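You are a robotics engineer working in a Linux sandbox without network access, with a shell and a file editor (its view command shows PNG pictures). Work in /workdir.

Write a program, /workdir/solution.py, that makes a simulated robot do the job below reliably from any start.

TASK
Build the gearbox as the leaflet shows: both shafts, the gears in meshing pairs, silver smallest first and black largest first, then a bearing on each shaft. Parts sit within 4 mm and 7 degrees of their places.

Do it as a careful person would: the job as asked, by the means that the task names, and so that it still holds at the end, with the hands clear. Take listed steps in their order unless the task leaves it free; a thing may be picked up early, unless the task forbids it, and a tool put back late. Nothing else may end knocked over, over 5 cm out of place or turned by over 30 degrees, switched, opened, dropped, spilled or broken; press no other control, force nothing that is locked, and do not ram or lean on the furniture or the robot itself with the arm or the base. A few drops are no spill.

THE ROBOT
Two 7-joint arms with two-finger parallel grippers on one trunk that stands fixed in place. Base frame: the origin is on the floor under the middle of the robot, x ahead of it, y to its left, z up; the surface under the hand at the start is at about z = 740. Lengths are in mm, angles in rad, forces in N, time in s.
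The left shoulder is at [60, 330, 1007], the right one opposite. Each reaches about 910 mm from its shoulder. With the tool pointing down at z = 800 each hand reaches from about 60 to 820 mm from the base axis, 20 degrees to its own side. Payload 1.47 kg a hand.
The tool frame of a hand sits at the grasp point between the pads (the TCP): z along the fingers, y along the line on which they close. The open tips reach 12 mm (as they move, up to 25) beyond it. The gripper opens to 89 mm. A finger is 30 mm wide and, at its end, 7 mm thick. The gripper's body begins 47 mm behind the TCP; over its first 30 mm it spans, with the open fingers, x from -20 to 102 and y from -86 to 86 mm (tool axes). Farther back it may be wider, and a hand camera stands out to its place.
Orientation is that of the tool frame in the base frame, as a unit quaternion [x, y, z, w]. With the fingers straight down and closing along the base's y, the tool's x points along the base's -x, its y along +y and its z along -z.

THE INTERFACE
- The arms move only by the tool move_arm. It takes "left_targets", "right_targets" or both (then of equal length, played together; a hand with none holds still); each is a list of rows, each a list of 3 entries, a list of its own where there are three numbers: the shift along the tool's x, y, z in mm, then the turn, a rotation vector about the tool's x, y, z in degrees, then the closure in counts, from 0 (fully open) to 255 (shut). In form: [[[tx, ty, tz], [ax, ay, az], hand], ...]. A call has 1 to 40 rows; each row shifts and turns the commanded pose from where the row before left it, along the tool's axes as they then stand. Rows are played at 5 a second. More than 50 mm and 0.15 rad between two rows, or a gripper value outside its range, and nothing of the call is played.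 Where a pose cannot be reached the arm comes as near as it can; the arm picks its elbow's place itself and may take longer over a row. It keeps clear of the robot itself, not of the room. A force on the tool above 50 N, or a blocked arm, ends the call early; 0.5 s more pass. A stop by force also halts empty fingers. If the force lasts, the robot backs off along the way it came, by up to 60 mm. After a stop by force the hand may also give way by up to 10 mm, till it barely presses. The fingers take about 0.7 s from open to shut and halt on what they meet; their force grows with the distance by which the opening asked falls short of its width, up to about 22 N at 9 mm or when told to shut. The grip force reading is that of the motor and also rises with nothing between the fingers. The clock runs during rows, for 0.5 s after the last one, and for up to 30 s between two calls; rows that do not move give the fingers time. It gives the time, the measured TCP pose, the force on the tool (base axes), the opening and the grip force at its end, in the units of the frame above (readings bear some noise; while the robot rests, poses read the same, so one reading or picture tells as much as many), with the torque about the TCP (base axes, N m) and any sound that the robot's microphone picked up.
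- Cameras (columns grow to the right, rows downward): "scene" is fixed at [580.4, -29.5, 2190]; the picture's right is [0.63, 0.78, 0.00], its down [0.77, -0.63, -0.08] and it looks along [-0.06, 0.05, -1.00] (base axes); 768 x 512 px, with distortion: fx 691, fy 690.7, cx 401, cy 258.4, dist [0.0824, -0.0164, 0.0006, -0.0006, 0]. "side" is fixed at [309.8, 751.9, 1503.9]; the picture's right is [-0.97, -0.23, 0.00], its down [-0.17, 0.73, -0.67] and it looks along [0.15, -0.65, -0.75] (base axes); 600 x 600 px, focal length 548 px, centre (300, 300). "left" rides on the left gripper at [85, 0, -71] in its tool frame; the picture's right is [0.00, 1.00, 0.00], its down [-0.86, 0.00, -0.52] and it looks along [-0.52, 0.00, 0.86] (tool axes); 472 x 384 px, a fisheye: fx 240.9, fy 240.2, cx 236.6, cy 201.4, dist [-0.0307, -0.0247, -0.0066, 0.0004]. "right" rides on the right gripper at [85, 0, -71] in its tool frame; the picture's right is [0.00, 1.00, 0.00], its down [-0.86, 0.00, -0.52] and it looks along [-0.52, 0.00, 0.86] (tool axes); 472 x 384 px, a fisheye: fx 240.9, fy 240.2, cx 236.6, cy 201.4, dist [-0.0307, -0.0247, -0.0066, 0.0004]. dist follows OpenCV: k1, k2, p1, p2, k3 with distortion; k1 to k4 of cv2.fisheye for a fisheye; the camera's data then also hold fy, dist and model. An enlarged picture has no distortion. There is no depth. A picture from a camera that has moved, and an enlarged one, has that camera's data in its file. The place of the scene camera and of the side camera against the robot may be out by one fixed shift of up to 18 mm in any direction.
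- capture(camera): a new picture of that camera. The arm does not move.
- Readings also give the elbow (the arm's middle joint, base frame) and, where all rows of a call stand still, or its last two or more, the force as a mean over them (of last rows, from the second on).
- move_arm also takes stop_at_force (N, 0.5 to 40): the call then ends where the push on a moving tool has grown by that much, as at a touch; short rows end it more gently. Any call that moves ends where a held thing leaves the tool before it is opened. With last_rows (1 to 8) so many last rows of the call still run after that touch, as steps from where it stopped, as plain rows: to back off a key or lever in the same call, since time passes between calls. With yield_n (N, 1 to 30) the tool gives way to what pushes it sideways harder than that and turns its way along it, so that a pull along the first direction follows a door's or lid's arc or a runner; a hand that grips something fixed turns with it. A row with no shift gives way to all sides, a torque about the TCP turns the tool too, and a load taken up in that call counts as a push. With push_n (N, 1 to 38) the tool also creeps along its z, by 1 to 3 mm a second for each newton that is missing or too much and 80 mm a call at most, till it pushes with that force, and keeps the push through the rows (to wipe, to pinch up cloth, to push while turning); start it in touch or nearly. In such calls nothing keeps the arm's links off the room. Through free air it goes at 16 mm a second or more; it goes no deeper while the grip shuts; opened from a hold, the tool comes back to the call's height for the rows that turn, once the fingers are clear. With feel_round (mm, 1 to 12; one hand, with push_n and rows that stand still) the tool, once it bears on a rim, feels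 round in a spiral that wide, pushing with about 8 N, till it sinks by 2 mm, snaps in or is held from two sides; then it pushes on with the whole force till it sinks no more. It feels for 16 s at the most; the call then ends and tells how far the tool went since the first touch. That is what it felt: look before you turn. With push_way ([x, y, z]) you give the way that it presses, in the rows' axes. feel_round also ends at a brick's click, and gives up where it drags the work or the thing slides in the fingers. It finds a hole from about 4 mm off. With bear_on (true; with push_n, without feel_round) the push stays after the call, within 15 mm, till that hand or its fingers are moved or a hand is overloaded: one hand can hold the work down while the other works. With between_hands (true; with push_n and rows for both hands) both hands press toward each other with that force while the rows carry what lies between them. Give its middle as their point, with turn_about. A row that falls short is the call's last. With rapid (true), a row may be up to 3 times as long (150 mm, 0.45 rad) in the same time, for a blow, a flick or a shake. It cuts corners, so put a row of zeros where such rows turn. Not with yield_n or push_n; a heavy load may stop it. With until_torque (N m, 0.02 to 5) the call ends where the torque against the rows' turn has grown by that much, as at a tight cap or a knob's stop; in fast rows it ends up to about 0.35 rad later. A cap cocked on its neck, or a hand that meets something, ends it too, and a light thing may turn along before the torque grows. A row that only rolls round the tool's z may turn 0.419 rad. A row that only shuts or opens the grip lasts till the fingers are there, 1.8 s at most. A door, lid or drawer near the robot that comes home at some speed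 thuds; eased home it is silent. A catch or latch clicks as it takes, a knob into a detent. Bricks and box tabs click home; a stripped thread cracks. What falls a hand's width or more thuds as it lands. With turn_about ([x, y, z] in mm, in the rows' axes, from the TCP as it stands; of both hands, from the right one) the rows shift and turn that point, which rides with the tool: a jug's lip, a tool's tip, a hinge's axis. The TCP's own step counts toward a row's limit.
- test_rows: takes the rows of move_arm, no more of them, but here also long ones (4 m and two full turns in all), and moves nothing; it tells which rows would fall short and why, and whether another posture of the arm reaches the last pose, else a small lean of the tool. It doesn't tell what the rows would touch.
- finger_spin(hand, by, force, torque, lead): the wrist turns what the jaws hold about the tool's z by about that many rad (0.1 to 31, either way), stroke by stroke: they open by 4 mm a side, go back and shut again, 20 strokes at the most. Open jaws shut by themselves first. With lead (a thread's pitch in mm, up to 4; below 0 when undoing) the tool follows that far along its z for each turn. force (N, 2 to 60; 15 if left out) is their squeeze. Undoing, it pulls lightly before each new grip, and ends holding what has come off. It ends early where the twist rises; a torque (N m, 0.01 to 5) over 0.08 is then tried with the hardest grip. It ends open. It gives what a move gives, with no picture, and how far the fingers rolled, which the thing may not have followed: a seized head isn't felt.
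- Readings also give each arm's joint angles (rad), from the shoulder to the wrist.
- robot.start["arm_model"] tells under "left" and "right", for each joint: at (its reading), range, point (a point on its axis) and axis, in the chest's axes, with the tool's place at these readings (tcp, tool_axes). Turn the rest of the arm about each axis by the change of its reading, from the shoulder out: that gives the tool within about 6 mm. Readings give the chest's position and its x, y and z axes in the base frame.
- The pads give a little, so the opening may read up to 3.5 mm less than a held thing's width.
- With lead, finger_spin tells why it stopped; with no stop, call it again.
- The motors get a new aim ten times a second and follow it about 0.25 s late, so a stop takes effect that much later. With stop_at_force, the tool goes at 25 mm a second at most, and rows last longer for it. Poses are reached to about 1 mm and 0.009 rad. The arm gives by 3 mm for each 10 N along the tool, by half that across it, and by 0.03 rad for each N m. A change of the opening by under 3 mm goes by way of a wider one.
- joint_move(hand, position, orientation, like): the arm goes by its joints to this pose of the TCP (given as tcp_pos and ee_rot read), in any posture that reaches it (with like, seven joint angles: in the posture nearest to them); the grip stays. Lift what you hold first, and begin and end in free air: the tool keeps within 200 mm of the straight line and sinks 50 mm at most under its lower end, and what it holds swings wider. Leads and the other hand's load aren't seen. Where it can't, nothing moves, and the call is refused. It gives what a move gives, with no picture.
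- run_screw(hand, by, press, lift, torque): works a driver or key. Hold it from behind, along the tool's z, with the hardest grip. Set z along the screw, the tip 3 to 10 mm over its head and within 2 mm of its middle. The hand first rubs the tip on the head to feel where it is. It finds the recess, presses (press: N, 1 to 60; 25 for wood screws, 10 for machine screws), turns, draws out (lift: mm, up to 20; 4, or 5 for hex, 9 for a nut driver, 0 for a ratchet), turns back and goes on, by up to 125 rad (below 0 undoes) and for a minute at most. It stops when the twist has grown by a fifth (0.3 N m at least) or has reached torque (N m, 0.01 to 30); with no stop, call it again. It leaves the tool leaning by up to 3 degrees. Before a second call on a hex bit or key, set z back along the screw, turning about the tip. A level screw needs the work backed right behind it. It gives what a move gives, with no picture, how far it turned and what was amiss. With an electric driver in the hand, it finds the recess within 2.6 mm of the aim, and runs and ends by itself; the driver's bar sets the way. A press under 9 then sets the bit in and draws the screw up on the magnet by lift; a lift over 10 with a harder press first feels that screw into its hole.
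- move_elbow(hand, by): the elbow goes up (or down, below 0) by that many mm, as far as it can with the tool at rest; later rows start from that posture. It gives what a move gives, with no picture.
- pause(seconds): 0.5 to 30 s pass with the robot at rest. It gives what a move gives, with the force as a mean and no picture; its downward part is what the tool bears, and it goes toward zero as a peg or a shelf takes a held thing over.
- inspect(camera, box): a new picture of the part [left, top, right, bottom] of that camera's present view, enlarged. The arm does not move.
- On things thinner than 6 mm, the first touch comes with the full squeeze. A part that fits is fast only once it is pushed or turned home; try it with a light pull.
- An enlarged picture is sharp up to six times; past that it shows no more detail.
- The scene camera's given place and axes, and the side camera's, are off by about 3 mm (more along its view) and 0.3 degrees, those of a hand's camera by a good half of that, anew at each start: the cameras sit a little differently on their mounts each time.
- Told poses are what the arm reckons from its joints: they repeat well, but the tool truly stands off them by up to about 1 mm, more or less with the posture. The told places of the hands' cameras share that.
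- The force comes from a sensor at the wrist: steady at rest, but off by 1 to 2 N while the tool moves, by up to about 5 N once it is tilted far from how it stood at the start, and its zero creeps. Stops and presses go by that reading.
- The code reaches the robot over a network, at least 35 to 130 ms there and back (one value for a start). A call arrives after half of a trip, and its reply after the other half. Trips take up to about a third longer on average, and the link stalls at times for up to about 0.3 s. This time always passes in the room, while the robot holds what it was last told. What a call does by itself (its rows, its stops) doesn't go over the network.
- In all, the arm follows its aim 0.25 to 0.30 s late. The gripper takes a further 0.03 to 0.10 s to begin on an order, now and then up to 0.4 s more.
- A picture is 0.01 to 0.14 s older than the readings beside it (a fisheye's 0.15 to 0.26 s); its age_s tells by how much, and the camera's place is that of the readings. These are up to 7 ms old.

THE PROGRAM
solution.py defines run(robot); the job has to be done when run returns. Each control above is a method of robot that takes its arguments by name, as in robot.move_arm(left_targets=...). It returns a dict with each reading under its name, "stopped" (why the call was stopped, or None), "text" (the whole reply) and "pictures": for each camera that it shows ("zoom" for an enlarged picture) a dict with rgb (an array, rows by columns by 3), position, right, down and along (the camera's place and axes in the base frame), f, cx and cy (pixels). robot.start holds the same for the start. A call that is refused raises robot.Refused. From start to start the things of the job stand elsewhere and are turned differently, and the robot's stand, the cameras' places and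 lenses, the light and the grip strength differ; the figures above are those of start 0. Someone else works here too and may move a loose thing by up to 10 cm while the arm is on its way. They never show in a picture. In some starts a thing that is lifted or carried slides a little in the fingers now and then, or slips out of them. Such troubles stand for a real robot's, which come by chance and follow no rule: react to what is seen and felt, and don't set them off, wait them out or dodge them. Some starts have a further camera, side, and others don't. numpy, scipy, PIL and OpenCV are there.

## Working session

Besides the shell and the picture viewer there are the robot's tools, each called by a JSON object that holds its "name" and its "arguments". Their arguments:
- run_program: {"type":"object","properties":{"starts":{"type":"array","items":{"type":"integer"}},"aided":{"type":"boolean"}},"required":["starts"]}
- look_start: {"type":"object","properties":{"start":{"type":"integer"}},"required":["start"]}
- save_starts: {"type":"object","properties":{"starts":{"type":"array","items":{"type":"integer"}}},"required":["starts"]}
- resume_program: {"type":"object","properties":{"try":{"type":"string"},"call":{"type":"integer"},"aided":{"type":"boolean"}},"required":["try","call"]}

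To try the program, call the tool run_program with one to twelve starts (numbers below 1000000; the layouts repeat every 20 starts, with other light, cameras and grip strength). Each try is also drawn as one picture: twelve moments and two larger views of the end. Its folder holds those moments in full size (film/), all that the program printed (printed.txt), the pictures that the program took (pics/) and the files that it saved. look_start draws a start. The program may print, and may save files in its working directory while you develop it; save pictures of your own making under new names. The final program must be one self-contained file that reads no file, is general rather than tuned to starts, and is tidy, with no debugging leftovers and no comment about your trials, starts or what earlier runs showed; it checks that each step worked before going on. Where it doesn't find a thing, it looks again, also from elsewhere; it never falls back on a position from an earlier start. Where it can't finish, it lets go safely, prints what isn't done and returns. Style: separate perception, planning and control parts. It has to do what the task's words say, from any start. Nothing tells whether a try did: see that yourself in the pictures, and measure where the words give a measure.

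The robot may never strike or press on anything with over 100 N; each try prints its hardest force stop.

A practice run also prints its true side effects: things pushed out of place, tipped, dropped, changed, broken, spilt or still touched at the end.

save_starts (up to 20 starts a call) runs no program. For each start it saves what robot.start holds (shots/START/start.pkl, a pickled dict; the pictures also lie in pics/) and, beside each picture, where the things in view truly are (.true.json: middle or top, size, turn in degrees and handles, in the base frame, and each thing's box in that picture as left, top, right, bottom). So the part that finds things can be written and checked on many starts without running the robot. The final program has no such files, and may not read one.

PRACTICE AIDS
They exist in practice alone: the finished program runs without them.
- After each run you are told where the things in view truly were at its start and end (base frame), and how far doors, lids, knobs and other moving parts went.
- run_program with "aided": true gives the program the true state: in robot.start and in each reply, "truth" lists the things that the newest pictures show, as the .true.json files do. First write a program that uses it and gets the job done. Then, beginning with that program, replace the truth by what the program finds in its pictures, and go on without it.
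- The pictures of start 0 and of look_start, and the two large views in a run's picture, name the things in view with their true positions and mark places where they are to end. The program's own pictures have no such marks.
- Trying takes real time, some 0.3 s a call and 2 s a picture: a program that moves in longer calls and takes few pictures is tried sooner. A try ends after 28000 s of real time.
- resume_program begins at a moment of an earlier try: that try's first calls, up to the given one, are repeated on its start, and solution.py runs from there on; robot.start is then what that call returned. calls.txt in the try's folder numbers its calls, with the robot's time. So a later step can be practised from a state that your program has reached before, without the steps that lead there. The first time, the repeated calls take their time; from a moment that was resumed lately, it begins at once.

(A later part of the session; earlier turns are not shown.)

```bash
cd /workdir; cat src/e_plan.py src/f_arm.py
```

```text
# =============================================================================
# Planning
# =============================================================================

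DOWN = np.diag([-1.0, 1.0, -1.0])
PALM = 47.0
FULL_OPENING = 89.0
TIP_GAP = 2.0
GRASP_ROOM = 16.0
RELEASE_ROOM = 8.0
SHAFT_GRIP_DEPTH = 32.0
CARRY_Z = STACK_TOP + 16.0
MOST_TOOL_LEAN = 0.2


def tip_reach(opening):
    """How far the finger tips reach beyond the TCP; they move on arcs."""
    return np.sqrt(55.0 ** 2 - (opening / 2 - 8.94) ** 2) - 29.64


def grid(xs, ys, z, spacing):
    axes = [np.linspace(low, high, int(np.ceil((high - low) / spacing)) + 1) for low, high in (xs, ys)]
    points = np.array([(x, y, z) for x in axes[0] for y in axes[1]])
    return np.vstack([points, points * [1.0, -1.0, 1.0]])


def hand_points(width, room):
    """The undersides of the hand, in the tool frame, with the fingers that much wider than a part."""
    inner, outer, tip = width / 2, (width + room) / 2, tip_reach(width)
    return np.vstack([grid((-15, 15), (inner, outer + 8.0), tip, 5.0),
                      grid((-20, 20), (inner + 8.0, outer + 22.0), tip - 32.0, 8.0),
                      grid((-20, 20), (inner + 8.0, outer + 42.0), tip - 50.0, 10.0),
                      grid((-20, 20), (0, 86), -PALM, 6.0),
                      grid((26, 102), (0, 45), -PALM, 7.0),
                      grid((-70, 70), (0, 70), -130.0, 35.0)])


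def post(place, radius, top):
    return wall(place, place, radius, top)


def wall(start, end, radius, top):
    """An obstacle: all that lies below top and within radius of a level line."""
    return [start[0], start[1], end[0], end[1], radius, top]


def gaps(points, obstacles):
    """For each point and obstacle, the level distance between them and the point's height above it."""
    obstacles = np.asarray(obstacles, float)
    along, offsets = obstacles[:, 2:4] - obstacles[:, :2], points[:, None, :2] - obstacles[:, :2]
    share = np.clip((offsets * along).sum(-1) / ((along ** 2).sum(-1) + 1e-9), 0.0, 1.0)
    level = np.linalg.norm(offsets - share[..., None] * along, axis=-1) - obstacles[:, 4]
    return level, points[:, 2:] - obstacles[:, 5]


def room_around(points, obstacles):
    return float(np.maximum(*gaps(points, obstacles)).min())


def clear_of(tool, points, obstacles):
    """How far the tool must stay back along its axis to clear the obstacles, and its room aside then."""
    level, above = gaps(tool.apply(points), obstacles)
    lift = float(np.max(TIP_GAP - above[level < 2.0], initial=0.0))
    return lift / -tool.axis[2], float(np.min(level[above + lift < TIP_GAP - 0.1], initial=50.0))


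def case_obstacles(case):
    corners = zip(((42, 14), (-2, 14), (-2, -14), (42, -14)), np.pi / 2 * np.arange(4))
    pocket = [[x, y, 0.0] + 38.0 * heading(start + step) for (x, y), start in corners
              for step in np.linspace(0.0, np.pi / 2, 4)]
    chamber = [[*CRANK_CENTRE, 0.0] + 49.0 * heading(angle) for angle in np.linspace(0.0, 2 * np.pi, 12, endpoint=False)]
    plate = [(-147.0, -67.0, 0.0), (103.0, -67.0, 0.0), (103.0, 67.0, 0.0), (-147.0, 67.0, 0.0)]
    obstacles = [post(case.apply([x, y, 0.0]), 7.0, RIM_Z) for x, y in BOLT_HOLES]
    for outline, top in ((pocket, RIM_Z), (chamber, RIM_Z), (plate, BOARD_Z)):
        outline = case.apply(outline)
        obstacles += [wall(start, end, 3.0, top) for start, end in zip(outline, np.roll(outline, 1, axis=0))]
    return obstacles


def leaflet_obstacles(leaflet):
    depth, height = LEAFLET_TOP
    return [wall(*leaflet.apply([(x, side * LEAFLET_HALF_WIDTH, 0.0) for side in (-1, 1)]), 14.0,
                 TABLE_Z + height * min(1.0, (x + 20.0) / depth) + 5.0) for x in np.arange(0.0, 200.0, 20.0)]


def part_obstacle(kind, pose):
    if isinstance(kind, Shaft):
        return post(pose.place, 8.5, pose.place[2] + kind.height)
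    rise = kind.radius * np.sin(pose.tilt) + (5.0 if kind else 7.0)
    return post(pose.place, kind.radius, pose.place[2] + rise)


@dataclass
class Bench:
    """What is known about the things on the bench."""
    case: Pose = None
    leaflet: Pose = None
    holders: list = field(default_factory=list)
    loose: list = field(default_factory=list)
    built: dict = field(default_factory=dict)

    def obstacles(self, but=None):
        obstacles = case_obstacles(self.case) if self.case else [post([0.0, 0.0], 0.0, TABLE_Z)]
        obstacles += leaflet_obstacles(self.leaflet) if self.leaflet else []
        obstacles += [post(holder, 24.0, HOLDER_Z) for holder in self.holders]
        obstacles += [part_obstacle(part.kind, part.pose) for part in self.loose if part.kind and part is not but]
        return obstacles + [part_obstacle(step.kind, Pose(step.place_in(self.case))) for step in self.built]

    def bare_seats(self):
        return [step.seat for step in STEPS[:2] if step not in self.built]

    def wanted(self):
        return list(dict.fromkeys(step.kind for step in STEPS if step not in self.built))

    def in_case(self, point):
        x, y, _ = self.case.local(point)
        return -140.0 < x < 83.0 and abs(y) < 55.0

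    def floors(self, point):
        """The heights at which something may rest at this place, the lowest first."""
        if not self.in_case(point):
            return [TABLE_Z, BOARD_Z]
        return [SEAT_Z, RIM_Z] + sorted({step.z + rise for step in self.built if step in STEPS[2:] for rise in (3.0, 7.0)})

    def belongs_to_fixtures(self, view, point):
        """Whether what is seen at this point is the leaflet, a bearing of the case or a fitted part."""
        centres = [self.case.apply([x, 0.0, 0.0]) for x in (CRANK_CENTRE[0], 0.0, SEAT_SPACING)]
        centres += [self.case.apply([x, y, RIM_Z - SEAT_Z]) for x, y in BOLT_HOLES]
        centres += [step.place_in(self.case) + UP * (step.kind.height if step in STEPS[:2] else 5.0) for step in self.built]
        if any(flat_distance(view.slide(point, centre[2]), centre) < 10.0 for centre in centres):
            return True
        if self.leaflet is None:
            return False
        x, y, _ = self.leaflet.local(view.slide(point, TABLE_Z))
        return x > 0.0 and abs(y) < LEAFLET_HALF_WIDTH

    def leads(self, kind):
        """The sightings that may be the part, the most promising first."""
        def promise(part):
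            rivals = [other.score for other in self.loose if other.kind is part.kind]
            if part.kind is kind:
                return 2.0 + part.score
            if part.kind and part.score >= sorted(rivals)[-2 if part.kind is BEARING and len(rivals) > 1 else -1]:
                return 0.5 - part.score
            return 1.0 + part.score

        return sorted((part for part in self.loose if part.kind is kind or not part.close_up), key=promise, reverse=True)


def ledge_under(part, floor):
    """The edge on which a leaning wheel rests, a little lower than it is: the fingers may come down to it."""
    uphill = -unit(part.pose.axis * [1.0, 1.0, 0.0])
    underside = part.pose.apply([0.0, 0.0, -part.kind.height / 2])
    top = floor + BOARD_Z - TABLE_Z
    run = np.clip((top - underside[2]) / np.tan(part.pose.tilt), -part.kind.radius, part.kind.radius)
    middle, across = underside + (run + 42.0) * uphill, 60.0 * np.cross(UP, uphill)
    return wall(middle - across, middle + across, 40.0, top - 1.0)


def floor_under(part, floors):
    if isinstance(part.kind, Shaft):
        return BOARD_Z
    lowest = part.pose.place[2] - part.kind.resting_height(part.pose.tilt)
    return max([floor for floor in floors if floor < lowest + 3.0], default=floors[0])


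def grasp_turns(kind):
    """Turns of the hand about a part's axis; for a gear, those that set a pad on two teeth."""
    teeth = getattr(kind, "teeth", 0)
    if not teeth:
        return np.radians(np.arange(0, 360, 10))
    return np.pi / 2 + np.pi / teeth * np.arange(1, 2 * teeth + 1, 1 if teeth % 2 else 2)


def plan_grasps(part, floor, obstacles, roughness):
    """Tool poses at which to grip a part, each with a cost."""
    kind, pose, width = part.kind, part.pose, 2 * part.kind.radius
    upright = isinstance(kind, Shaft)
    depth = kind.height - SHAFT_GRIP_DEPTH if upright else tip_reach(width) + TIP_GAP - kind.height / 2
    leaning = pose.tilt > 0.05
    ground = [post(pose.place, 200.0, floor - 0.5)] + ([ledge_under(part, floor)] if leaning else [])
    points = hand_points(width, GRASP_ROOM)
    pads = grid((-17, 17), (kind.radius - 4.0, kind.radius + GRASP_ROOM / 2 + 10.0), tip_reach(width), 3.0)
    grasps = []
    for straighten in (0.0, 0.5, 1.0) if leaning else (0.0,):
        for angle in grasp_turns(kind):
            axes = turn(-straighten * lean_of(pose.axis)) @ pose.axes @ yawed(angle) @ DOWN
            if abs(axes[:, 1] @ pose.axis) > 0.07:
                continue
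            for shift in (0.0,) if upright else (0.0, -4.0, 4.0):
                tool = Pose(pose.place - depth * axes[:, 2] + shift * axes[:, 0], axes)
                lift, room = clear_of(tool, points, obstacles)
                lift = max(lift, clear_of(tool, points, ground)[0])
                if lift < 4.5 + 4.0 * straighten:
                    cost = 3.0 * lift + 20.0 / room + 0.4 * abs(shift) + 25.0 * straighten * pose.tilt
                    cost += 0.0 if upright else (10.0 if leaning else 60.0) * roughness(tool.apply(pads))
                    grasps.append((cost + 15.0 * abs(axes[2, 1]), tool.moved(-lift * tool.axis)))
    return grasps


def meshing_turns(step, bench):
    """The turns about its axis that a part may have in its place."""
    if step.kind not in BLACK_GEARS:
        return bench.case.yaw + np.radians(np.arange(0, 360, 10))
    mate = STEPS[STEPS.index(step) - 1]
    teeth, between = step.kind.teeth, bench.case.yaw
    first = between + np.pi + (np.pi - mate.kind.teeth * (bench.built[mate].yaw - between)) / teeth
    return first + 2 * np.pi / teeth * np.arange(teeth)


def plan_fits(step, held, bench):
    """Tool poses at which to let go of a part held at this pose in the tool, each with a cost.

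    Where the palm would meet a shaft's top, the part is let go higher up and slides the rest of the way.
    """
    points, obstacles = hand_points(2 * step.kind.radius, RELEASE_ROOM), bench.obstacles()
    outward, fits = bench.case.axes[:, 0] * (2 * step.seat - 1), []
    for angle in meshing_turns(step, bench):
        tool = Pose(step.place_in(bench.case) + 0.3 * UP, yawed(angle)) * held.inverse()
        lift, room = clear_of(tool, points, obstacles)
        if lift < 30.0 and tool.tilt < MOST_TOOL_LEAN:
            fits.append((0.7 * lift + 20.0 / room - 3.0 * tool.axes[:, 0] @ outward, tool.moved(lift * UP)))
    return fits


def plan_set_downs(kind, held, spot, obstacles):
    """Tool poses, each with a cost, that bring a held part's lowest point to the table at a free spot."""
    points, downs = hand_points(2 * kind.radius, GRASP_ROOM), []
    for yaw in np.radians(np.arange(0, 360, 15)):
        tool = Pose(np.zeros(3), yawed(yaw) @ DOWN)
        tool = tool.moved(at_height(spot, TABLE_Z + hanging_depth(kind, tool * held)) - (tool * held).place * [1, 1, 0])
        lift, room = clear_of(tool, points, obstacles)
        if lift < 1.0:
            downs.append((20.0 / room, tool))
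    return downs


def hanging_depth(kind, pose):
    """How far below the origin a part at this pose reaches."""
    ends = (-SHAFT_FOOT, kind.height) if isinstance(kind, Shaft) else (-kind.height / 2, kind.height / 2)
    return kind.radius * np.sin(pose.tilt) - min(pose.apply([0.0, 0.0, z])[2] for z in ends)


def plan_hovers(place, obstacles):
    """Poses from which the hand's camera looks down at what lies under place, each with a cost."""
    points, hovers = hand_points(FULL_OPENING, 0.0), []
    for back in (0.0, 50.0):
        for yaw in np.radians(np.arange(0, 360, 15)):
            tool = Pose(place - [back, 0.0, 0.0], yawed(yaw) @ DOWN)
            room = room_around(tool.apply(points), obstacles)
            if room > 10.0:
                hovers.append((20.0 / room + back * (0.1 + 0.2 * np.cos(yaw)) ** 2 + 0.1 * back, tool))
    return hovers


def lean_and_yaw(tool):
    lean = lean_of(-tool.axis)
    return lean, bearing_of((turn(-lean) @ tool.axes @ DOWN)[:, 0])


def sweep(start, end, roll=None, stride=45.0):
    """Poses at even steps along the straight way, the hand turning about the vertical by roll."""
    (lean, yaw), (end_lean, end_yaw) = lean_and_yaw(start), lean_and_yaw(end)
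    roll = wrap(end_yaw - yaw) if roll is None else roll
    swing = abs(roll) + np.linalg.norm(end_lean - lean)
    count = int(np.ceil(max(np.linalg.norm(end.place - start.place) / stride, swing / 0.14) - 1e-6))
    return [Pose(start.place + share * (end.place - start.place),
                 turn(lean + share * (end_lean - lean)) @ yawed(yaw + share * roll) @ DOWN)
            for share in np.arange(1, count + 1) / max(count, 1)]


def plan_route(start, end, roll, height, obstacles):
    """Up to the height, across and down; by way of a line nearer to the robot if something is in the way."""
    rise, fall = (Pose(at_height(pose.place, max(height, pose.place[2])), pose.axes) for pose in (start, end))
    points, routes = hand_points(FULL_OPENING, 0.0)[::3], []
    for back in (0.0, 60.0, 120.0, 200.0):
        first, last = rise.moved([-back, 0.0, 0.0]), fall.moved([-back, 0.0, 0.0])
        across = sweep(rise, first) + sweep(first, last, roll) + sweep(last, fall)
        room = min([room_around(pose.apply(points), obstacles) for pose in across], default=np.inf)
        routes.append((min(room, 12.0) - 0.01 * back, sweep(start, rise) + across + sweep(fall, end)))
        if room > 12.0:
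            break
    return best_of(routes)[1]


# =============================================================================
# Control
# =============================================================================

class Setback(Exception):
    """A move did not go as planned; the step can be tried again."""


class Failure(Exception):
    """The job cannot go on."""


MOST_ROWS = 40
WRIST_LIMIT = 2.88


class Arm:
    """One arm with its gripper and its camera."""

    def __init__(self, robot, side):
        self.robot, self.side = robot, side
        self.sign = 1.0 if side == "left" else -1.0
        self.shoulder = np.array([60.0, 330.0 * self.sign, 1007.0])
        self.reading, self.closure = robot.start, 0
        self.aim = self.pose
        self.mount = None
        self.load, self.held = None, None
        picture = robot.start["pictures"][side]
        self.lens, self.camera_in_tool = View(picture), self.pose.inverse() * View(picture).camera

    @property
    def pose(self):
        axes = Rotation.from_quat(self.reading[f"{self.side}_ee_rot"]).as_matrix()
        return Pose(np.array(self.reading[f"{self.side}_tcp_pos"], float), axes)

    @property
    def opening(self):
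        return self.reading[f"{self.side}_opening"]

    def rows_through(self, poses):
        steps = [before.inverse() * after for before, after in zip([self.aim] + poses, poses)]
        return [[step.place.tolist(), np.degrees(rotation_vector(step.axes)).tolist(), self.closure] for step in steps]

    def play(self, poses, **options):
        """Moves through the poses. Returns False if the move was stopped on the way."""
        for first in range(0, len(poses), MOST_ROWS):
            part, start = poses[first:first + MOST_ROWS], self.aim
            self.reading = self.robot.move_arm(**{f"{self.side}_targets": self.rows_through(part)}, **options)
            self.aim = self.where_stopped([start] + part) if self.reading["stopped"] else part[-1]
            if self.load and self.opening < 2 * self.load.radius - 5.0:
                lost, self.load = self.load, None
                raise Setback(f"the {lost.name} slipped out of the fingers")
            if self.reading["stopped"]:
                return False
        return True

    def where_stopped(self, poses):
        """The commanded pose after a stop: the measured one, or the nearest on the way through the poses."""
        pose = self.pose
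        if "now the measured" in self.reading["stopped"]:
            return pose
        way = [poses[0]] + [between for ends in zip(poses, poses[1:]) for between in sweep(*ends, stride=0.3)]
        return min(way, key=lambda on_way: self.mismatch(on_way, pose))

    @staticmethod
    def mismatch(one, other):
        """How far two poses are apart, a turn counting as the shift that it gives 80 mm away."""
        return max(np.linalg.norm(one.place - other.place), 80.0 * np.linalg.norm(rotation_vector(one.axes.T @ other.axes)))

    def move(self, poses, tolerance=2.0):
        """Moves through free air, comes to rest, and makes up for what the arrival is off."""
        target = poses[-1] if poses else self.aim
        for _ in range(3):
            if not self.play(poses + [target]):
                raise Setback(f"the {self.side} arm was stopped: {self.reading['stopped']}")
            pose = self.pose
            reached = Pose(pose.place, pose.axes if self.mismatch(Pose(target.place, pose.axes), target) > 1.2 else target.axes)
            miss = self.mismatch(reached, target)
            if miss < tolerance:
                return
            self.aim = reached
            poses = sweep(reached, target)
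        if miss > 3.0:
            raise Setback(f"the {self.side} arm fell {miss:.0f} mm short")

    def move_to(self, target, tolerance=2.0):
        self.move(sweep(self.aim, target), tolerance)

    def feel_to(self, *legs, force=6.0):
        """Moves till a touch, along legs given as a target and a stride. Returns the way that is left."""
        poses = []
        for target, stride in legs:
            poses += sweep(poses[-1] if poses else self.aim, target, stride=stride)
        self.play(poses, stop_at_force=force)
        return float(np.linalg.norm(self.aim.place - legs[-1][0].place))

    def feel_round(self):
        """Feels about for the hole, pressing lightly, and goes in as far as it can."""
        self.play([self.aim], push_n=8.0, feel_round=4.0)
        self.aim = Pose(self.pose.place, self.aim.axes)

    def set_opening(self, opening):
        """The opening that the fingers take with the next move."""
        self.closure = int(np.clip((89.6 - opening) / 0.353, 0, 255))

    def grip(self, kind):
        self.set_opening(0.0)
        self.play([self.aim])
        if not -4.0 < self.opening - 2 * kind.radius < 4.0:
            raise Setback(f"the fingers closed to {self.opening:.0f} mm, not on the {kind.name}")
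        self.load = kind

    def release(self, room):
        self.load = None
        self.set_opening(self.opening + room)
        self.play([self.aim])

    def wrist_angles(self, poses):
        """The wrist joint's angle on a way: it makes up for the turn of the whole arm about the shoulder."""
        turns = np.unwrap([lean_and_yaw(pose)[1] - bearing_of(pose.place - self.shoulder) for pose in [self.aim] + poses])
        return self.reading[f"{self.side}_joint angles"][6] + self.sign * (turns - turns[0])

    def roll_to(self, target):
        """The turn about the vertical that takes the hand to a pose, and the wrist's angle there."""
        shortest = wrap(lean_and_yaw(target)[1] - lean_and_yaw(self.aim)[1])
        swing = wrap(bearing_of(target.place - self.shoulder) - bearing_of(self.aim.place - self.shoulder))
        angle = self.reading[f"{self.side}_joint angles"][6] + self.sign * (shortest - swing)
        return shortest + self.sign * (wrap(angle) - angle), wrap(angle)

    def route_to(self, target, obstacles):
        depth = hanging_depth(self.load, Pose(np.zeros(3), DOWN) * self.held) if self.load else 0.0
        return plan_route(self.aim, target, self.roll_to(target)[0], CARRY_Z + max(depth, 25.0), obstacles)

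    def travel(self, target, obstacles):
        self.move(self.route_to(target, obstacles))

    def can_follow(self, poses):
        poses = poses[::-1][::max(3, len(poses) // MOST_ROWS + 1)][::-1]
        if not poses:
            return True
        return "every row is in reach" in self.robot.test_rows(**{f"{self.side}_targets": self.rows_through(poses)})["text"]

    def choose(self, options, obstacles, wrist_limit=WRIST_LIMIT):
        """Of tool poses with costs, the cheapest that the arm can reach; None if there is none."""
        ranked = []
        for cost, pose in options:
            roll, angle = self.roll_to(pose)
            if abs(angle) < wrist_limit:
                ranked.append((cost + 0.6 * abs(roll) + 6.0 * max(0.0, abs(angle) - 2.5), pose))
        refused = []
        for _, pose in sorted(ranked, key=lambda option: option[0]):
            if len(refused) < 10 and all(self.mismatch(pose, other) > 20.0 for other in refused):
                if self.can_follow(self.route_to(pose, obstacles)):
                    return pose
                refused.append(pose)
        return None

    def look_wide(self):
        return View(self.robot.capture(camera=self.side)["pictures"][self.side], self.mount)

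    def look_at(self, point, radius):
        """An enlarged picture of what lies within radius of a point."""
        camera = self.pose * self.camera_in_tool
        half = radius * self.lens.focal[0] / np.linalg.norm(point - camera.place)
        half = min(half, self.lens.size[1] / 2 - 1)
        middle = np.clip(self.lens.project(point, camera), half, self.lens.size - half)
        box = [int(round(value)) for value in (*(middle - half), *(middle + half))]
        return View(self.robot.inspect(camera=self.side, box=box)["pictures"]["zoom"], self.mount)
```

```bash
cd /workdir; cat src/g_job.py; cat dev/shim.py
```

```text
AREA = (np.array([160.0, -700.0]), np.array([820.0, 700.0]))
PARK = np.array([200.0, 630.0, 1030.0])
LOOK_Z = 905.0
SEARCH_Z = 1010.0
APPROACH = 65.0
SURE = 0.33
ATTEMPTS = 8


class Job:
    """Carries out the leaflet's steps, looking before and after each."""

    def __init__(self, robot):
        self.robot, self.bench = robot, Bench()
        self.left, self.right = Arm(robot, "left"), Arm(robot, "right")
        self.arm = None
        self.scene_shift = np.zeros(3)
        self.last_seen = {}
        self.bad_grasps = []

    # ---- The arms ----

    def park(self, arm):
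        """Takes the arm out to its side, where it hides nothing and leaves room for the other."""
        obstacles = self.bench.obstacles()
        spots = [(0.0, Pose(PARK * [1.0, arm.sign, 1.0], yawed(yaw) @ DOWN)) for yaw in np.radians(np.arange(0, 360, 15))]
        pose = arm.choose(spots, obstacles, wrist_limit=2.5)
        if pose is None:
            raise Failure(f"the {arm.side} arm finds no way out to its side")
        arm.travel(pose, obstacles)
        if arm is self.arm:
            self.arm = None

    def take_arm(self, arm):
        """Makes this the one arm that works over the bench."""
        if self.arm not in (None, arm):
            self.park(self.arm)
        self.arm = arm
        if arm.mount is None:
            self.calibrate_camera()

    def go(self, options, purpose, **limits):
        obstacles = self.bench.obstacles()
        pose = self.arm.choose(options, obstacles, **limits)
        if pose is None:
            raise Setback(f"the {self.arm.side} arm cannot reach a pose to {purpose}")
        self.arm.travel(pose, obstacles)

    def hover(self, place, z):
        self.arm.set_opening(FULL_OPENING)
        self.go(plan_hovers(at_height(place, z), self.bench.obstacles()), "look from", wrist_limit=2.6)

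    def calibrate_camera(self):
        """Finds how the working hand's camera sits, from views of the case at three turns of the wrist."""
        arm, middle = self.arm, self.bench.case.apply([-20.0, 0.0, 0.0])
        self.hover(middle, LOOK_Z + 25.0)
        views, yaws = [arm.look_wide()], [lean_and_yaw(arm.aim)[1]]
        while len(views) < 3:
            hovers = plan_hovers(at_height(middle, LOOK_Z + 25.0), self.bench.obstacles())
            apart = [min(abs(wrap(lean_and_yaw(pose)[1] - yaw)) for yaw in yaws) for _, pose in hovers]
            self.go([(cost - 8.0 * min(gap, 1.5), pose) for (cost, pose), gap in zip(hovers, apart)], "look from")
            views.append(arm.look_wide())
            yaws.append(lean_and_yaw(arm.aim)[1])
        result = calibrate(views, middle[:2], self.bench.bare_seats())
        if result is None:
            raise Setback(f"the {arm.side} hand's camera did not make out the case")
        arm.mount, self.bench.case = result

    # ---- Finding things ----

    def scene_views(self):
        """The scene camera's whole picture, and enlarged tiles of the working area."""
        whole = View(self.robot.capture(camera="scene")["pictures"]["scene"])
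        area = whole.project(Map([], *AREA, BOARD_Z, 20.0).points.reshape(-1, 3))
        views, size = [whole], np.rint(whole.size * 0.375)
        for corner in [np.rint((whole.size - size) * [x, y]) for x in (0.0, 0.5, 1.0) for y in (0.0, 0.5, 1.0)]:
            if np.all((area > corner + 20) & (area < corner + size - 20), axis=1).sum() > 20:
                box = [int(value) for value in (*corner, *(corner + size))]
                views.append(View(self.robot.inspect(camera="scene", box=box)["pictures"]["zoom"]))
        return views

    def survey(self):
        """Looks over the whole bench with the arms out of the way."""
        if self.arm:
            self.park(self.arm)
        views, bench = self.scene_views(), self.bench
        case = find_case(views, *AREA, bench.bare_seats())
        if case is None and bench.case is None:
            raise Failure("the case is not to be seen")
        if case and (bench.case is None or flat_distance(case.place + self.scene_shift, bench.case.place) > 12.0):
            bench.case = Pose(at_height(case.place + self.scene_shift, SEAT_Z), case.axes)
        if case and self.left.mount is None:
            bench.leaflet = find_leaflet(views[0], AREA[0], AREA[1] + [200.0, 0.0])
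            self.take_arm(self.left)
            self.scene_shift = bench.case.place - case.place
        views = [View(view.picture, Pose(self.scene_shift @ view.camera.axes)) for view in views]
        bench.leaflet = find_leaflet(views[0], AREA[0], AREA[1] + [200.0, 0.0]) or bench.leaflet
        bench.loose = self.parts_on(Map(views, *AREA, BOARD_Z + 10.0), 30)

    def parts_on(self, chart, count):
        """What the most striking spots on a map are."""
        bench, parts = self.bench, []
        spots = [spot for spot in find_spots(chart, 4 * count) if not bench.belongs_to_fixtures(spot[1], spot[0])]
        for point, view, ringed, salience in spots[:count]:
            floors = bench.floors(view.slide(point, SEAT_Z + 10.0))
            part = identify(view, point, bench.wanted(), floors, 3.5 if ringed > 0.45 else 9.0)
            if part.score >= SURE:
                parts.append(settled(view, part, floors))
            elif salience > 0.6 and floors[0] == TABLE_Z:
                parts.append(Sighting(None, Pose(point), 0.3 * salience))
        parts.sort(key=lambda part: -part.score)
        return [part for index, part in enumerate(parts)
                if all(flat_distance(part.pose.place, better.pose.place) > 16.0 for better in parts[:index])]

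    def note(self, parts, centre, radius):
        """Takes what was just seen about a place instead of what was thought to be there."""
        self.bench.loose = parts + [old for old in self.bench.loose if flat_distance(old.pose.place, centre) > radius
                                    and all(flat_distance(old.pose.place, new.pose.place) > 16.0 for new in parts)]

    def arm_for(self, place):
        if self.arm and self.arm.sign * place[1] > -80.0:
            return self.arm
        return self.left if place[1] > 0.0 else self.right

    def examine(self, lead):
        """Looks at a sighting from close above. Returns the picture."""
        place = lead.pose.place + (40.0 * UP if isinstance(lead.kind, Shaft) else 0.0)
        self.take_arm(self.arm_for(place))
        self.hover(place, max(LOOK_Z, place[2] + 115.0))
        view = self.arm.look_at(place, 62.0)
        parts = self.parts_on(Map([view], place - 60.0, place + 60.0, lead.pose.place[2] + 6.0, 0.7), 3)
        again = see_again(view, lead, 8.0) if lead.kind else None
        if again and again.score >= SURE:
            rivals = [part for part in parts if flat_distance(part.pose.place, again.pose.place) < 16.0]
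            if all(again.score > rival.score for rival in rivals):
                parts = [part for part in parts if part not in rivals]
                parts.append(settled(view, again, self.bench.floors(again.pose.place)))
        self.note([replace(part, close_up=True) for part in parts if part.kind], place, 25.0)
        return view

    def look_around(self, place):
        """Searches the bench about a place with a hand's camera."""
        self.take_arm(self.arm_for(place))
        self.hover(place, SEARCH_Z)
        views = [self.arm.look_at(at_height(place, BOARD_Z) + [x, y, 0.0], 95.0) for x in (-70, 70) for y in (-70, 70)]
        self.note(self.parts_on(Map(views, place - 150.0, place + 150.0, BOARD_Z + 10.0), 10), place, 120.0)

    def searches(self, kind):
        """Ever wider searches for a part; each yields how many of the leads are worth a close look."""
        yield 1
        if kind in self.last_seen:
            self.look_around(self.last_seen[kind])
            yield 1
        self.survey()
        yield 6
        places = [np.array([x, y, BOARD_Z]) for x in (330.0, 580.0) for y in np.arange(-500.0, 501.0, 250.0)]
        for place in sorted(places, key=lambda p: flat_distance(p, self.last_seen.get(kind, self.bench.case.place))):
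            self.look_around(place)
            yield 1

    def find(self, kind):
        """The part as seen from close above, and the picture of it."""
        for count in self.searches(kind):
            for lead in self.bench.leads(kind)[:count]:
                if lead.kind is kind:
                    self.last_seen[kind] = lead.pose.place
                view = self.examine(lead)
                for part in self.bench.leads(kind):
                    if part.kind is kind and part.close_up and flat_distance(part.pose.place, lead.pose.place) < 25.0:
                        return part, view
        raise Failure(f"the {kind.name} is not to be found")

    # ---- Handling ----

    def approach(self, part, view):
        """Brings the open fingers to just short of a part. Returns the grasp and the part as last seen."""
        arm, bench, kind = self.arm, self.bench, part.kind
        floors, obstacles = bench.floors(part.pose.place), bench.obstacles(but=part)
        floor = floor_under(part, floors)
        roughness = open_ground(view, part.pose.place, 60.0, floor, [part] if isinstance(kind, Wheel) else [])
        arm.set_opening(2 * kind.radius + GRASP_ROOM)

        def in_front(grasp):
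            return arm.mismatch(arm.aim, grasp.moved(-APPROACH * grasp.axis)) < 12.0

        for looks in range(4):
            grasps = [(cost + 8.0 * sum(arm.mismatch(pose, bad) < 25.0 for bad in self.bad_grasps) - 4.0 * in_front(pose), pose)
                      for cost, pose in plan_grasps(part, floor, obstacles, roughness)]
            grasp = arm.choose(grasps, bench.obstacles())
            if grasp is None:
                raise Setback(f"there is no room to grip the {kind.name}")
            if looks and in_front(grasp):
                return grasp, part
            arm.travel(grasp.moved(-APPROACH * grasp.axis), bench.obstacles())
            view = arm.look_at(part.pose.apply([0.0, 0.0, kind.height / 2]), 10.0 + max(kind.radius, 0.4 * kind.height))
            part = settled(view, see_again(view, part, 6.0), floors)
            if part.score < SURE:
                break
        raise Setback(f"the {kind.name} does not lie as it was seen")

    def pick(self, part, view):
        arm, bench, kind = self.arm, self.bench, part.kind
        self.last_seen[kind] = part.pose.place
        grasp, seen = self.approach(part, view)
        arm.move_to(grasp.moved((5.0 - APPROACH) * grasp.axis), tolerance=1.2)
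        self.bad_grasps.append(grasp)
        left = arm.feel_to((grasp.moved(-16.0 * grasp.axis), 5.0), (grasp, 3.0), force=5.0)
        if left > 3.0:
            raise Setback(f"the fingers met something on the way to the {kind.name}")
        if arm.reading["stopped"]:
            arm.move_to(arm.aim.moved(-1.5 * grasp.axis))
        arm.grip(kind)
        self.bad_grasps.pop()
        arm.held = arm.pose.inverse() * seen.pose
        arm.held.place[1] = 0.0
        bench.loose.remove(part)
        if isinstance(kind, Shaft):
            bench.holders.append(seen.pose.place)
        arm.move_to(arm.aim.moved(-30.0 * arm.aim.axis), tolerance=3.0)

    def find_case_again(self):
        bench, view = self.bench, self.arm.look_wide()
        edges = case_edges(bench.bare_seats())
        case, share = refine([(view, edges)], bench.case, [2.0, 2.0, 0.5, 1e-6, 1e-6, 0.01], (3, 2, 1.5, 1.5))
        if share < 0.4:
            case = find_case([view], bench.case.place - 220.0, bench.case.place + 220.0, bench.bare_seats())
        if case is None:
            raise Setback("the case is not where it was")
        bench.case = Pose(at_height(case.place, SEAT_Z), case.axes)

    def measure_held(self):
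        arm, kind = self.arm, self.arm.load
        middle = (arm.pose * arm.held).apply([0.0, 0.0, kind.height / 2 if isinstance(kind, Shaft) else 0.0])
        view = arm.look_at(middle, 12.0 + max(kind.radius, 0.45 * kind.height))
        part = see_held(view, arm.pose, kind, arm.held)
        if part.score < 0.6 * SURE:
            return False
        arm.held = arm.pose.inverse() * (tooth_phase(view, part) if kind in BLACK_GEARS else part.pose)
        return True

    def entry_gap(self, step, tool):
        """How far the held part, with the tool at this pose, has gone onto its shaft or into its seat."""
        entry = SEAT_Z + (SHAFTS[step.seat].height if isinstance(step.kind, Wheel) else 0.0)
        return entry + hanging_depth(step.kind, tool * self.arm.held)

    def bring_over(self, step):
        """Carries the held part to above its place. Returns the tool's pose for letting go, if there is one."""
        arm, obstacles = self.arm, self.bench.obstacles()
        goal = arm.choose(plan_fits(step, arm.held, self.bench), obstacles)
        if goal:
            rise = max(self.entry_gap(step, goal) + 14.0, LOOK_Z - goal.place[2])
            arm.travel(goal.moved(rise * UP), obstacles)
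        return goal

    def push_home(self, step, goal, feel):
        """Lowers the held part onto its shaft or into its seat. Returns whether it can be let go."""
        arm, engaged = self.arm, self.entry_gap(step, goal)
        arm.move_to(goal.moved((engaged + 4.0) * UP), tolerance=0.8)
        legs = [(goal.moved((engaged - 6.0) * UP), 2.0), (goal.moved(min(13.0, engaged - 6.0) * UP), 5.0), (goal, 2.5)]
        left = arm.feel_to(*legs, force=8.0)
        if feel and abs(engaged - left) < 5.0:
            arm.feel_round()
            left = arm.aim.place[2] - goal.place[2]
        if engaged - left < 5.0:
            return False
        if step.kind in BLACK_GEARS:
            centre = (goal * arm.held).place
            for share in (0.3, -0.3, 0.5):
                if left < 3.0:
                    break
                goal_turned = Pose(centre, yawed(share * 2 * np.pi / step.kind.teeth)) * goal.moved(-centre)
                arm.move_to(arm.aim.moved(3.0 * UP), tolerance=3.0)
                arm.move_to(goal_turned.moved((left + 3.0) * UP), tolerance=3.0)
                left = arm.feel_to((goal_turned, 2.0), force=8.0)
        return True

    def fit(self, step):
        """Puts the held part in its place and lets go."""
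        arm = self.arm
        for attempt in range(4):
            if self.bring_over(step) is None and arm.held.tilt < MOST_TOOL_LEAN:
                raise Setback(f"no pose is in reach to fit the {step.kind.name}")
            self.find_case_again()
            goal = self.measure_held() and self.bring_over(step)
            if not goal:
                raise Setback(f"the {step.kind.name} sits badly in the fingers")
            if self.push_home(step, goal, feel=attempt > 0):
                arm.release(RELEASE_ROOM)
                arm.move_to(Pose(at_height(arm.aim.place, max(LOOK_Z, step.z + 95.0)), arm.aim.axes))
                arm.set_opening(FULL_OPENING)
                arm.move_to(arm.aim)
                return
        raise Setback(f"the {step.kind.name} did not go into its place")

    def check(self, step):
        """Looks at the step's seat from above. Notes the part as built, or as loose if it sits too high."""
        arm, bench, kind = self.arm, self.bench, step.kind
        place = step.place_in(bench.case)
        view = arm.look_at(place + 0.4 * kind.height * UP, 14.0 + max(kind.radius, 0.45 * kind.height))
        part = see_fitted(view, step, bench.case)
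        if part.score < 0.6 * SURE:
            return
        if np.linalg.norm(part.pose.place - place) < 3.5:
            bench.built[step] = tooth_phase(view, part) if kind in SILVER_GEARS else part.pose
        else:
            bench.loose.append(replace(part, close_up=True))

    def set_down(self):
        """Puts the held part on a free spot of the bench and lets go."""
        arm, bench, kind = self.arm, self.bench, self.arm.load
        obstacles, view = bench.obstacles(), None
        near = bench.case.place + [0.0, 210.0 * arm.sign, 0.0]
        self.go(plan_hovers(at_height(near, SEARCH_Z), obstacles), "look from", wrist_limit=2.6)
        roughness = open_ground(arm.look_at(at_height(near, BOARD_Z), 130.0), near, 130.0, BOARD_Z, [])
        patch = grid((-42, 42), (0, 42), 0.0, 3.0)
        spots = grid((-80, 80), (0, 80), 0.0, 10.0) + at_height(near, BOARD_Z + 2.0)
        spot = min(spots, key=lambda p: roughness(p + patch) + 0.5 / max(1.0, room_around(p[None], obstacles) - 45.0))
        goal = arm.choose(plan_set_downs(kind, arm.held, spot, obstacles), obstacles)
        if goal is None:
            raise Failure(f"there is no free spot for the {kind.name}")
        arm.travel(goal.moved(30.0 * UP), obstacles)
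        arm.feel_to((goal.moved(-3.0 * UP), 2.0), force=4.0)
        self.last_seen[kind] = spot
        bench.loose.append(Sighting(kind, Pose(at_height(spot, (arm.pose * arm.held).place[2])), SURE))
        arm.release(GRASP_ROOM)

    def back_off(self):
        """Frees the hand and takes it up and away."""
        arm = self.arm
        if arm.load is None:
            arm.release(RELEASE_ROOM)
        if arm.aim.place[2] < LOOK_Z:
            arm.move_to(arm.aim.moved(-min(30.0, LOOK_Z - arm.aim.place[2]) * arm.aim.axis), tolerance=3.0)
        if arm.load:
            self.set_down()

    def recover(self, step):
        """After a setback: a part that got away over the case may have fallen into its place."""
        if self.arm is None:
            return
        self.back_off()
        if self.arm.mount and self.bench.in_case(self.last_seen.get(step.kind, np.zeros(3))):
            self.bench.loose = [part for part in self.bench.loose if not self.bench.in_case(part.pose.place)]
            self.hover(step.place_in(self.bench.case), max(LOOK_Z, step.z + 95.0))
            self.find_case_again()
            self.check(step)

    def carry_out(self, step):
        for attempt in range(ATTEMPTS):
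            try:
                if attempt:
                    self.recover(step)
                if step not in self.bench.built:
                    self.fetch_and_fit(step)
                return
            except Setback as setback:
                print(f"{step}: {setback}")
        raise Failure(f"the {step.kind.name} could not be fitted")

    def fetch_and_fit(self, step):
        self.pick(*self.find(step.kind))
        try:
            self.fit(step)
        finally:
            self.last_seen[step.kind] = self.arm.pose.place
        self.check(step)
        if step not in self.bench.built:
            raise Setback(f"the {step.kind.name} does not sit in its place")

    def build(self):
        for arm in (self.left, self.right):
            self.park(arm)
        self.survey()
        for step in STEPS:
            self.carry_out(step)

    def wind_up(self):
        if self.arm:
            if self.arm.load or len(self.bench.built) < len(STEPS):
                self.back_off()
            self.park(self.arm)


def run(robot):
    job = Job(robot)
    for stage in (job.build, job.wind_up):
        try:
            stage()
        except (Failure, Setback, robot.Refused) as trouble:
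            print(f"Stopped: {trouble}")
    missing = [str(step) for step in STEPS if step not in job.bench.built]
    print("Not done: " + ", ".join(missing) if missing else "The gearbox is built.")


# ---- development log ----
import pickle as _pk, time as _tm
np.set_printoptions(precision=2, suppress=True, linewidth=200)
_log = open('log.txt', 'w')
_state = {'n': 0}
def _say(*a): print(*a, file=_log, flush=True)
def _fmt(x):
    if isinstance(x, Sighting): return '<%s %s tilt %.1f yaw %.1f sc %.2f>' % (x.kind.name if x.kind else None, x.pose.place, np.degrees(x.pose.tilt), np.degrees(x.pose.yaw), x.score)
    if isinstance(x, Pose): return '<%s tilt %.1f yaw %.1f>' % (x.place, np.degrees(x.tilt), np.degrees(x.yaw))
    if isinstance(x, (list, tuple)): return '[' + ', '.join(_fmt(y) for y in x) + ']'
    if isinstance(x, View): return 'view'
    return str(x)
def _wrap(owner, name, show):
    f = owner[name] if isinstance(owner, dict) else getattr(owner, name)
    def g(*a, **k):
        try: r = f(*a, **k)
        except Exception as e:
            _say('  !!', name, repr(e)); raise
        try:
            t = show(r, *a, **k)
            if t: _say(' ', name, t)
        except Exception as e: _say('log error', name, repr(e))
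        return r
    if isinstance(owner, dict): owner[name] = g
    else: setattr(owner, name, g)
def _armlog(r, a, poses, **k):
    d = a.reading; s = a.side; _state['n'] += 1
    return '%s t%.0f n%d %s err %s/%.1f j7 %.2f el %d F %s op %.1f %s' % (s[0], d['time'], len(poses), _fmt(a.aim), a.pose.place - a.aim.place, np.degrees(np.linalg.norm(rotation_vector(a.pose.axes.T @ a.aim.axes))), d[s + '_joint angles'][6], d[s + '_elbow'][2], np.round(d[s + '_ft_force']), a.opening, (d['stopped'] or '')[:200])
_wrap(Arm, 'play', _armlog)
_wrap(Arm, 'can_follow', lambda r, a, p: None if r else 'NO ' + _fmt(p[-1]))
def _keep(r, a, *rest):
    _state['p'] = _state.get('p', 0) + 1
    _pk.dump((r.picture, a.mount and (a.mount.place, a.mount.axes), (a.pose.place, a.pose.axes), a.held and (a.held.place, a.held.axes)), open('v%03d.pkl' % _state['p'], 'wb'))
    return 'v%03d' % _state['p']
_wrap(Arm, 'look_at', _keep); _wrap(Arm, 'look_wide', _keep)
_wrap(Job, 'parts_on', lambda r, *a: _fmt(r))
_wrap(Job, 'survey', lambda r, j: 'case %s leaflet %s shift %s' % (_fmt(j.bench.case), _fmt(j.bench.leaflet), j.scene_shift))
_wrap(Job, 'calibrate_camera', lambda r, j: _fmt(j.arm.mount) + _fmt(j.bench.case))
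_wrap(Job, 'find', lambda r, *a: _fmt(r[0]))
_wrap(Job, 'find_case_again', lambda r, j: _fmt(j.bench.case))
_wrap(Job, 'measure_held', lambda r, j: _fmt(j.arm.held))
_wrap(Job, 'pick', lambda r, j, *a: _fmt(j.arm.held))
_wrap(Job, 'check', lambda r, j, s: 'FAILED' if s not in j.bench.built else 'OK %s %s off %s cpu %.0f' % (s, _fmt(j.bench.built[s]), j.bench.built[s].place - s.place_in(j.bench.case), _tm.process_time()))
for _n in ('see_held', 'see_fitted', 'settled'): _wrap(globals(), _n, (lambda r, *a: _fmt(r)) if _n != 'settled' else (lambda r, v, *a: _fmt(r) if v.focal[0] < 1300 and v.camera.place[2] < 950 else None))
```

```bash
cd /workdir; for f in ed lib v t_zoom collect t_held sum slides; do echo "=== $f"; cat dev/$f.py; done; ls runs dev; df -h . | tail -1
```

```text
=== ed
import re
def sub(f,a,b,n=1):
    p='/workdir/src/'+f; s=open(p).read()
    assert a in s, ('missing',f,a[:70])
    open(p,'w').write(s.replace(a,b) if n==0 else s.replace(a,b,n))
def block(f,start,end,new):
    p='/workdir/src/'+f; s=open(p).read()
    a=s.index(start); b=s.index(end,a+1) if end else len(s)
    open(p,'w').write(s[:a]+new+s[b:])
=== lib
import sys,pickle,glob,time,os,json
PIXEL=float(os.environ.get('PIXEL',0.5))
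for _f in sorted(glob.glob('/workdir/src/[a-z]_*.py')): exec(compile(open(_f).read(),_f,'exec'))
from PIL import Image
np.set_printoptions(precision=2,suppress=True,linewidth=200)
def load(f): return pickle.load(open(f,'rb'))
def draw(view,edges,pose,scale=1,col=(0,255,0),im=None):
    if im is None: im=cv2.resize(view.picture['rgb'],None,fx=scale,fy=scale,interpolation=cv2.INTER_CUBIC)
    for u in (view.project(pose.apply(edges[:,:3]))+0.5)*scale-0.5:
        x,y=int(round(u[0])),int(round(u[1]))
        if 0<=x<im.shape[1] and 0<=y<im.shape[0]: im[y,x]=col
    return im
def sheet(ims,cols,f='/tmp/m.png'):
    h=max(i.shape[0] for i in ims); w=max(i.shape[1] for i in ims)
    ims=[np.pad(i,((0,h-i.shape[0]),(0,w-i.shape[1]),(0,0))) for i in ims]
    while len(ims)%cols: ims.append(ims[0]*0)
    Image.fromarray(np.vstack([np.hstack(ims[i:i+cols]) for i in range(0,len(ims),cols)])).save(f)
def rect(view,pose,xs,ys,z):
    P=np.stack(np.broadcast_arrays(xs[None,:],ys[:,None],z),-1).astype(float)
    return sample(view.rgb,view.project(pose.apply(P)))
CAL=load('/workdir/dev/cal.pkl')
def hview(s,name):
    p=load(f'/workdir/runs/009_start{s}/{name}.pkl')
    d=[np.linalg.norm(np.array(p['position'])-p['last'][h+'_tcp_pos']) for h in('left','right')]
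    h=('left','right')[int(np.argmin(d))]
    return View(p,Pose(*CAL[s,h]))
def hovers(word):
    for s in (2,6,8,11,14,19):
        for i,t in enumerate(load(f'/workdir/runs/009_start{s}/truth.pkl')):
            if word in t['name'] and 'board' not in t['name'] and 'leaflet' not in t['name'] and os.path.exists(f'/workdir/runs/009_start{s}/p{i}_hover.pkl'): yield s,i,t
def sviews(s):
    run=f'/workdir/runs/009_start{s}/'; T=load(run+'truth.pkl')
    sv=View(load(run+'scene.pkl')); tiles=[View(load(f)) for f in sorted(glob.glob(run+'tile*.pkl'))]
    case=find_case([sv]+tiles,(200,-400),(750,400),(0,1))
    shift=np.array(T[0]['centre'])-case.apply([-22.3,0,-8])
    return [View(v.picture,Pose(v.camera.axes.T@shift)) for v in [sv]+tiles],T
def pload(f):
    j=json.load(open(f[:-4]+'.json')); j['rgb']=np.array(Image.open(f).convert('RGB')); return j
=== v
exec(open('/workdir/dev/lib.py').read())
def vload(run,n):
    p,m,t,h=load(f'/workdir/runs/{run}/v{int(n):03d}.pkl')
    return View(p,m and Pose(*m)),Pose(*t),h and Pose(*h)
if __name__=='__main__' and len(sys.argv)>2:
    ims=[vload(sys.argv[1],n)[0].picture['rgb'].copy() for n in sys.argv[2:]]
    for im,n in zip(ims,sys.argv[2:]): cv2.putText(im,n,(5,20),0,0.6,(255,255,0),2)
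    S=float(os.environ.get('S',0.75))
    sheet([cv2.resize(i,None,fx=S,fy=S,interpolation=cv2.INTER_AREA) for i in ims],min(len(ims),int(os.environ.get('C',5))))
=== t_zoom
exec(open('/workdir/dev/v.py').read().split("if __name__")[0])
def crop(v,pt,half=14,out=420,edges=(),gamma=0.6):
    c=v.project(pt); s=v.scale_at(pt); h=half*s; k=out/(2*h)
    M=np.array([[k,0,-(c[0]-h)*k],[0,k,-(c[1]-h)*k]])
    im=cv2.warpAffine(v.picture['rgb'],M,(out,out),flags=cv2.INTER_CUBIC)
    im=(255*(im/255.)**gamma).astype(np.uint8)
    for e,pose,col in edges:
        for u in v.project(pose.apply(e[:,:3]))@M[:,:2].T+M[:,2]:
            cv2.circle(im,(int(round(u[0])),int(round(u[1]))),1,col,-1)
    return im
=== collect
exec(open('/workdir/dev/t_zoom.py').read())
import re
KINDS={k.name:k for k in WHEELS+SHAFTS}
def parse(s):
    m=re.match(r'<(.*?) ?\[(.*?)\] tilt (\S+) yaw ([-\d.]+)',s); return m[1],np.array([float(x) for x in m[2].split()]),float(m[3]),float(m[4])
def records(runs):
    """(run, what, view number, kind, place, tilt)"""
    for d in runs:
        L=open(f'/workdir/runs/{d}/log.txt').read().split('\n'); last=None; found=None
        for i,l in enumerate(L):
            m=re.match(r'  look_at v(\d+)',l)
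            if m: last=int(m[1])
            if l.startswith('  find <'): found=parse(l[7:]); yield d,'examine',last,KINDS[found[0]],found[1],found[2]
            if l.startswith('  pick <'): yield d,'approach',last,KINDS[found[0]],found[1],found[2]
            if l.startswith('  see_held <'): p=parse(l[11:]); yield d,'held',last,KINDS[p[0]],p[1],p[2]
            if l.startswith('  see_fitted <') and 'check OK' in L[i+1]: p=parse(l[13:]); yield d,'fitted',last,KINDS[p[0]],p[1],p[2]
RUNS=[f'011_start{s}' for s in range(1,11)]
=== t_held
exec(open('/workdir/dev/v.py').read().split("if __name__")[0])
run=sys.argv[1]; ims=[]
kind=SHAFTS[int(sys.argv[2])]
for n in sys.argv[3:]:
    v,t,h=vload(run,n)
    part=see_held(v,t,kind,h)
    print(n,h.place,(t.inverse()*part.pose).place,part.score,np.degrees(part.pose.tilt))
    S=2
    im=draw(v,kind.edges((t*h).local(v.camera.place),0.5),t*h,S,(255,0,0))
    im=draw(v,kind.edges(part.pose.local(v.camera.place),0.5),part.pose,S,(0,255,0),im)
    ims.append(im)
sheet(ims,len(ims))
=== sum
import sys,glob,re
for d in sorted(glob.glob('/workdir/runs/%03d_*'%int(sys.argv[1])),key=lambda d:int(d.split('start')[1])):
    L=open(d+'/log.txt').read().split('\n')
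    ok=sum('check OK' in l for l in L)
    stops=[l for l in L if 'stopped in' in l]
    print(d.split('/')[-1],'ok',ok,'stops',len(stops),'NO',sum('can_follow NO' in l for l in L),'surveys',sum(l.startswith('  survey') for l in L),'maxj7 %.2f'%max(abs(float(m)) for m in re.findall(r'j7 (\S+)','\n'.join(L))),'minel',min(int(m) for m in re.findall(r' el (\d+)','\n'.join(L))))
    for i,l in enumerate(L):
        if '!!' in l and not any('!!' in x for x in L[max(0,i-1):i]): print('   ',i+1,l[:160])
=== slides
import sys,glob,re,numpy as np
np.set_printoptions(precision=1,suppress=True)
for d in sorted(glob.glob('/workdir/runs/%03d_*'%int(sys.argv[1])),key=lambda d:int(d.split('start')[1])):
    out=[];p=None
    for l in open(d+'/log.txt'):
        m=re.match(r'  (pick|measure_held) <\[(.*?)\] tilt (\S+)',l)
        if l.startswith('  find <'): name=l.split('<')[1].split('[')[0]
        if m:
            v=np.array([float(x) for x in m[2].split()]+[float(m[3])])
            if m[1]=='pick': p=v; out.append(''.join(w[0] for w in name.split())+':')
            else: out[-1]+=' %.1f,%.1f,%.0f'%((v-p)[0],(v-p)[2],v[3])
        if 'slipped' in l and '!! play' in l: out.append('SLIP')
    print(d.split('_')[-1],' | '.join(out))
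dev:
base.py
build.sh
cal.pkl
collect.py
e1.py
e2.py
e3.py
e4.py
e5.py
e6.py
e7.py
ed.py
lib.py
mont.py
shim.py
slides.py
src_011
sum.py
t_cand.py
t_case0.py
t_case1.py
t_case2.py
t_held.py
t_id.py
t_prof.py
t_show.py
t_zoom.py
tools.py
truth.json
v.py

runs:
002_start1
003_start0
004_start0
005_start0
006_start0
007_start0
008_start0
009_start11
009_start14
009_start19
009_start2
009_start6
009_start8
010_start0
010_start2
011_start1
011_start10
011_start2
011_start3
011_start4
011_start5
011_start6
011_start7
011_start8
011_start9
012_start3
012_start5
012_start8
/dev/vda        252G  3.0G   79G   4% /
```

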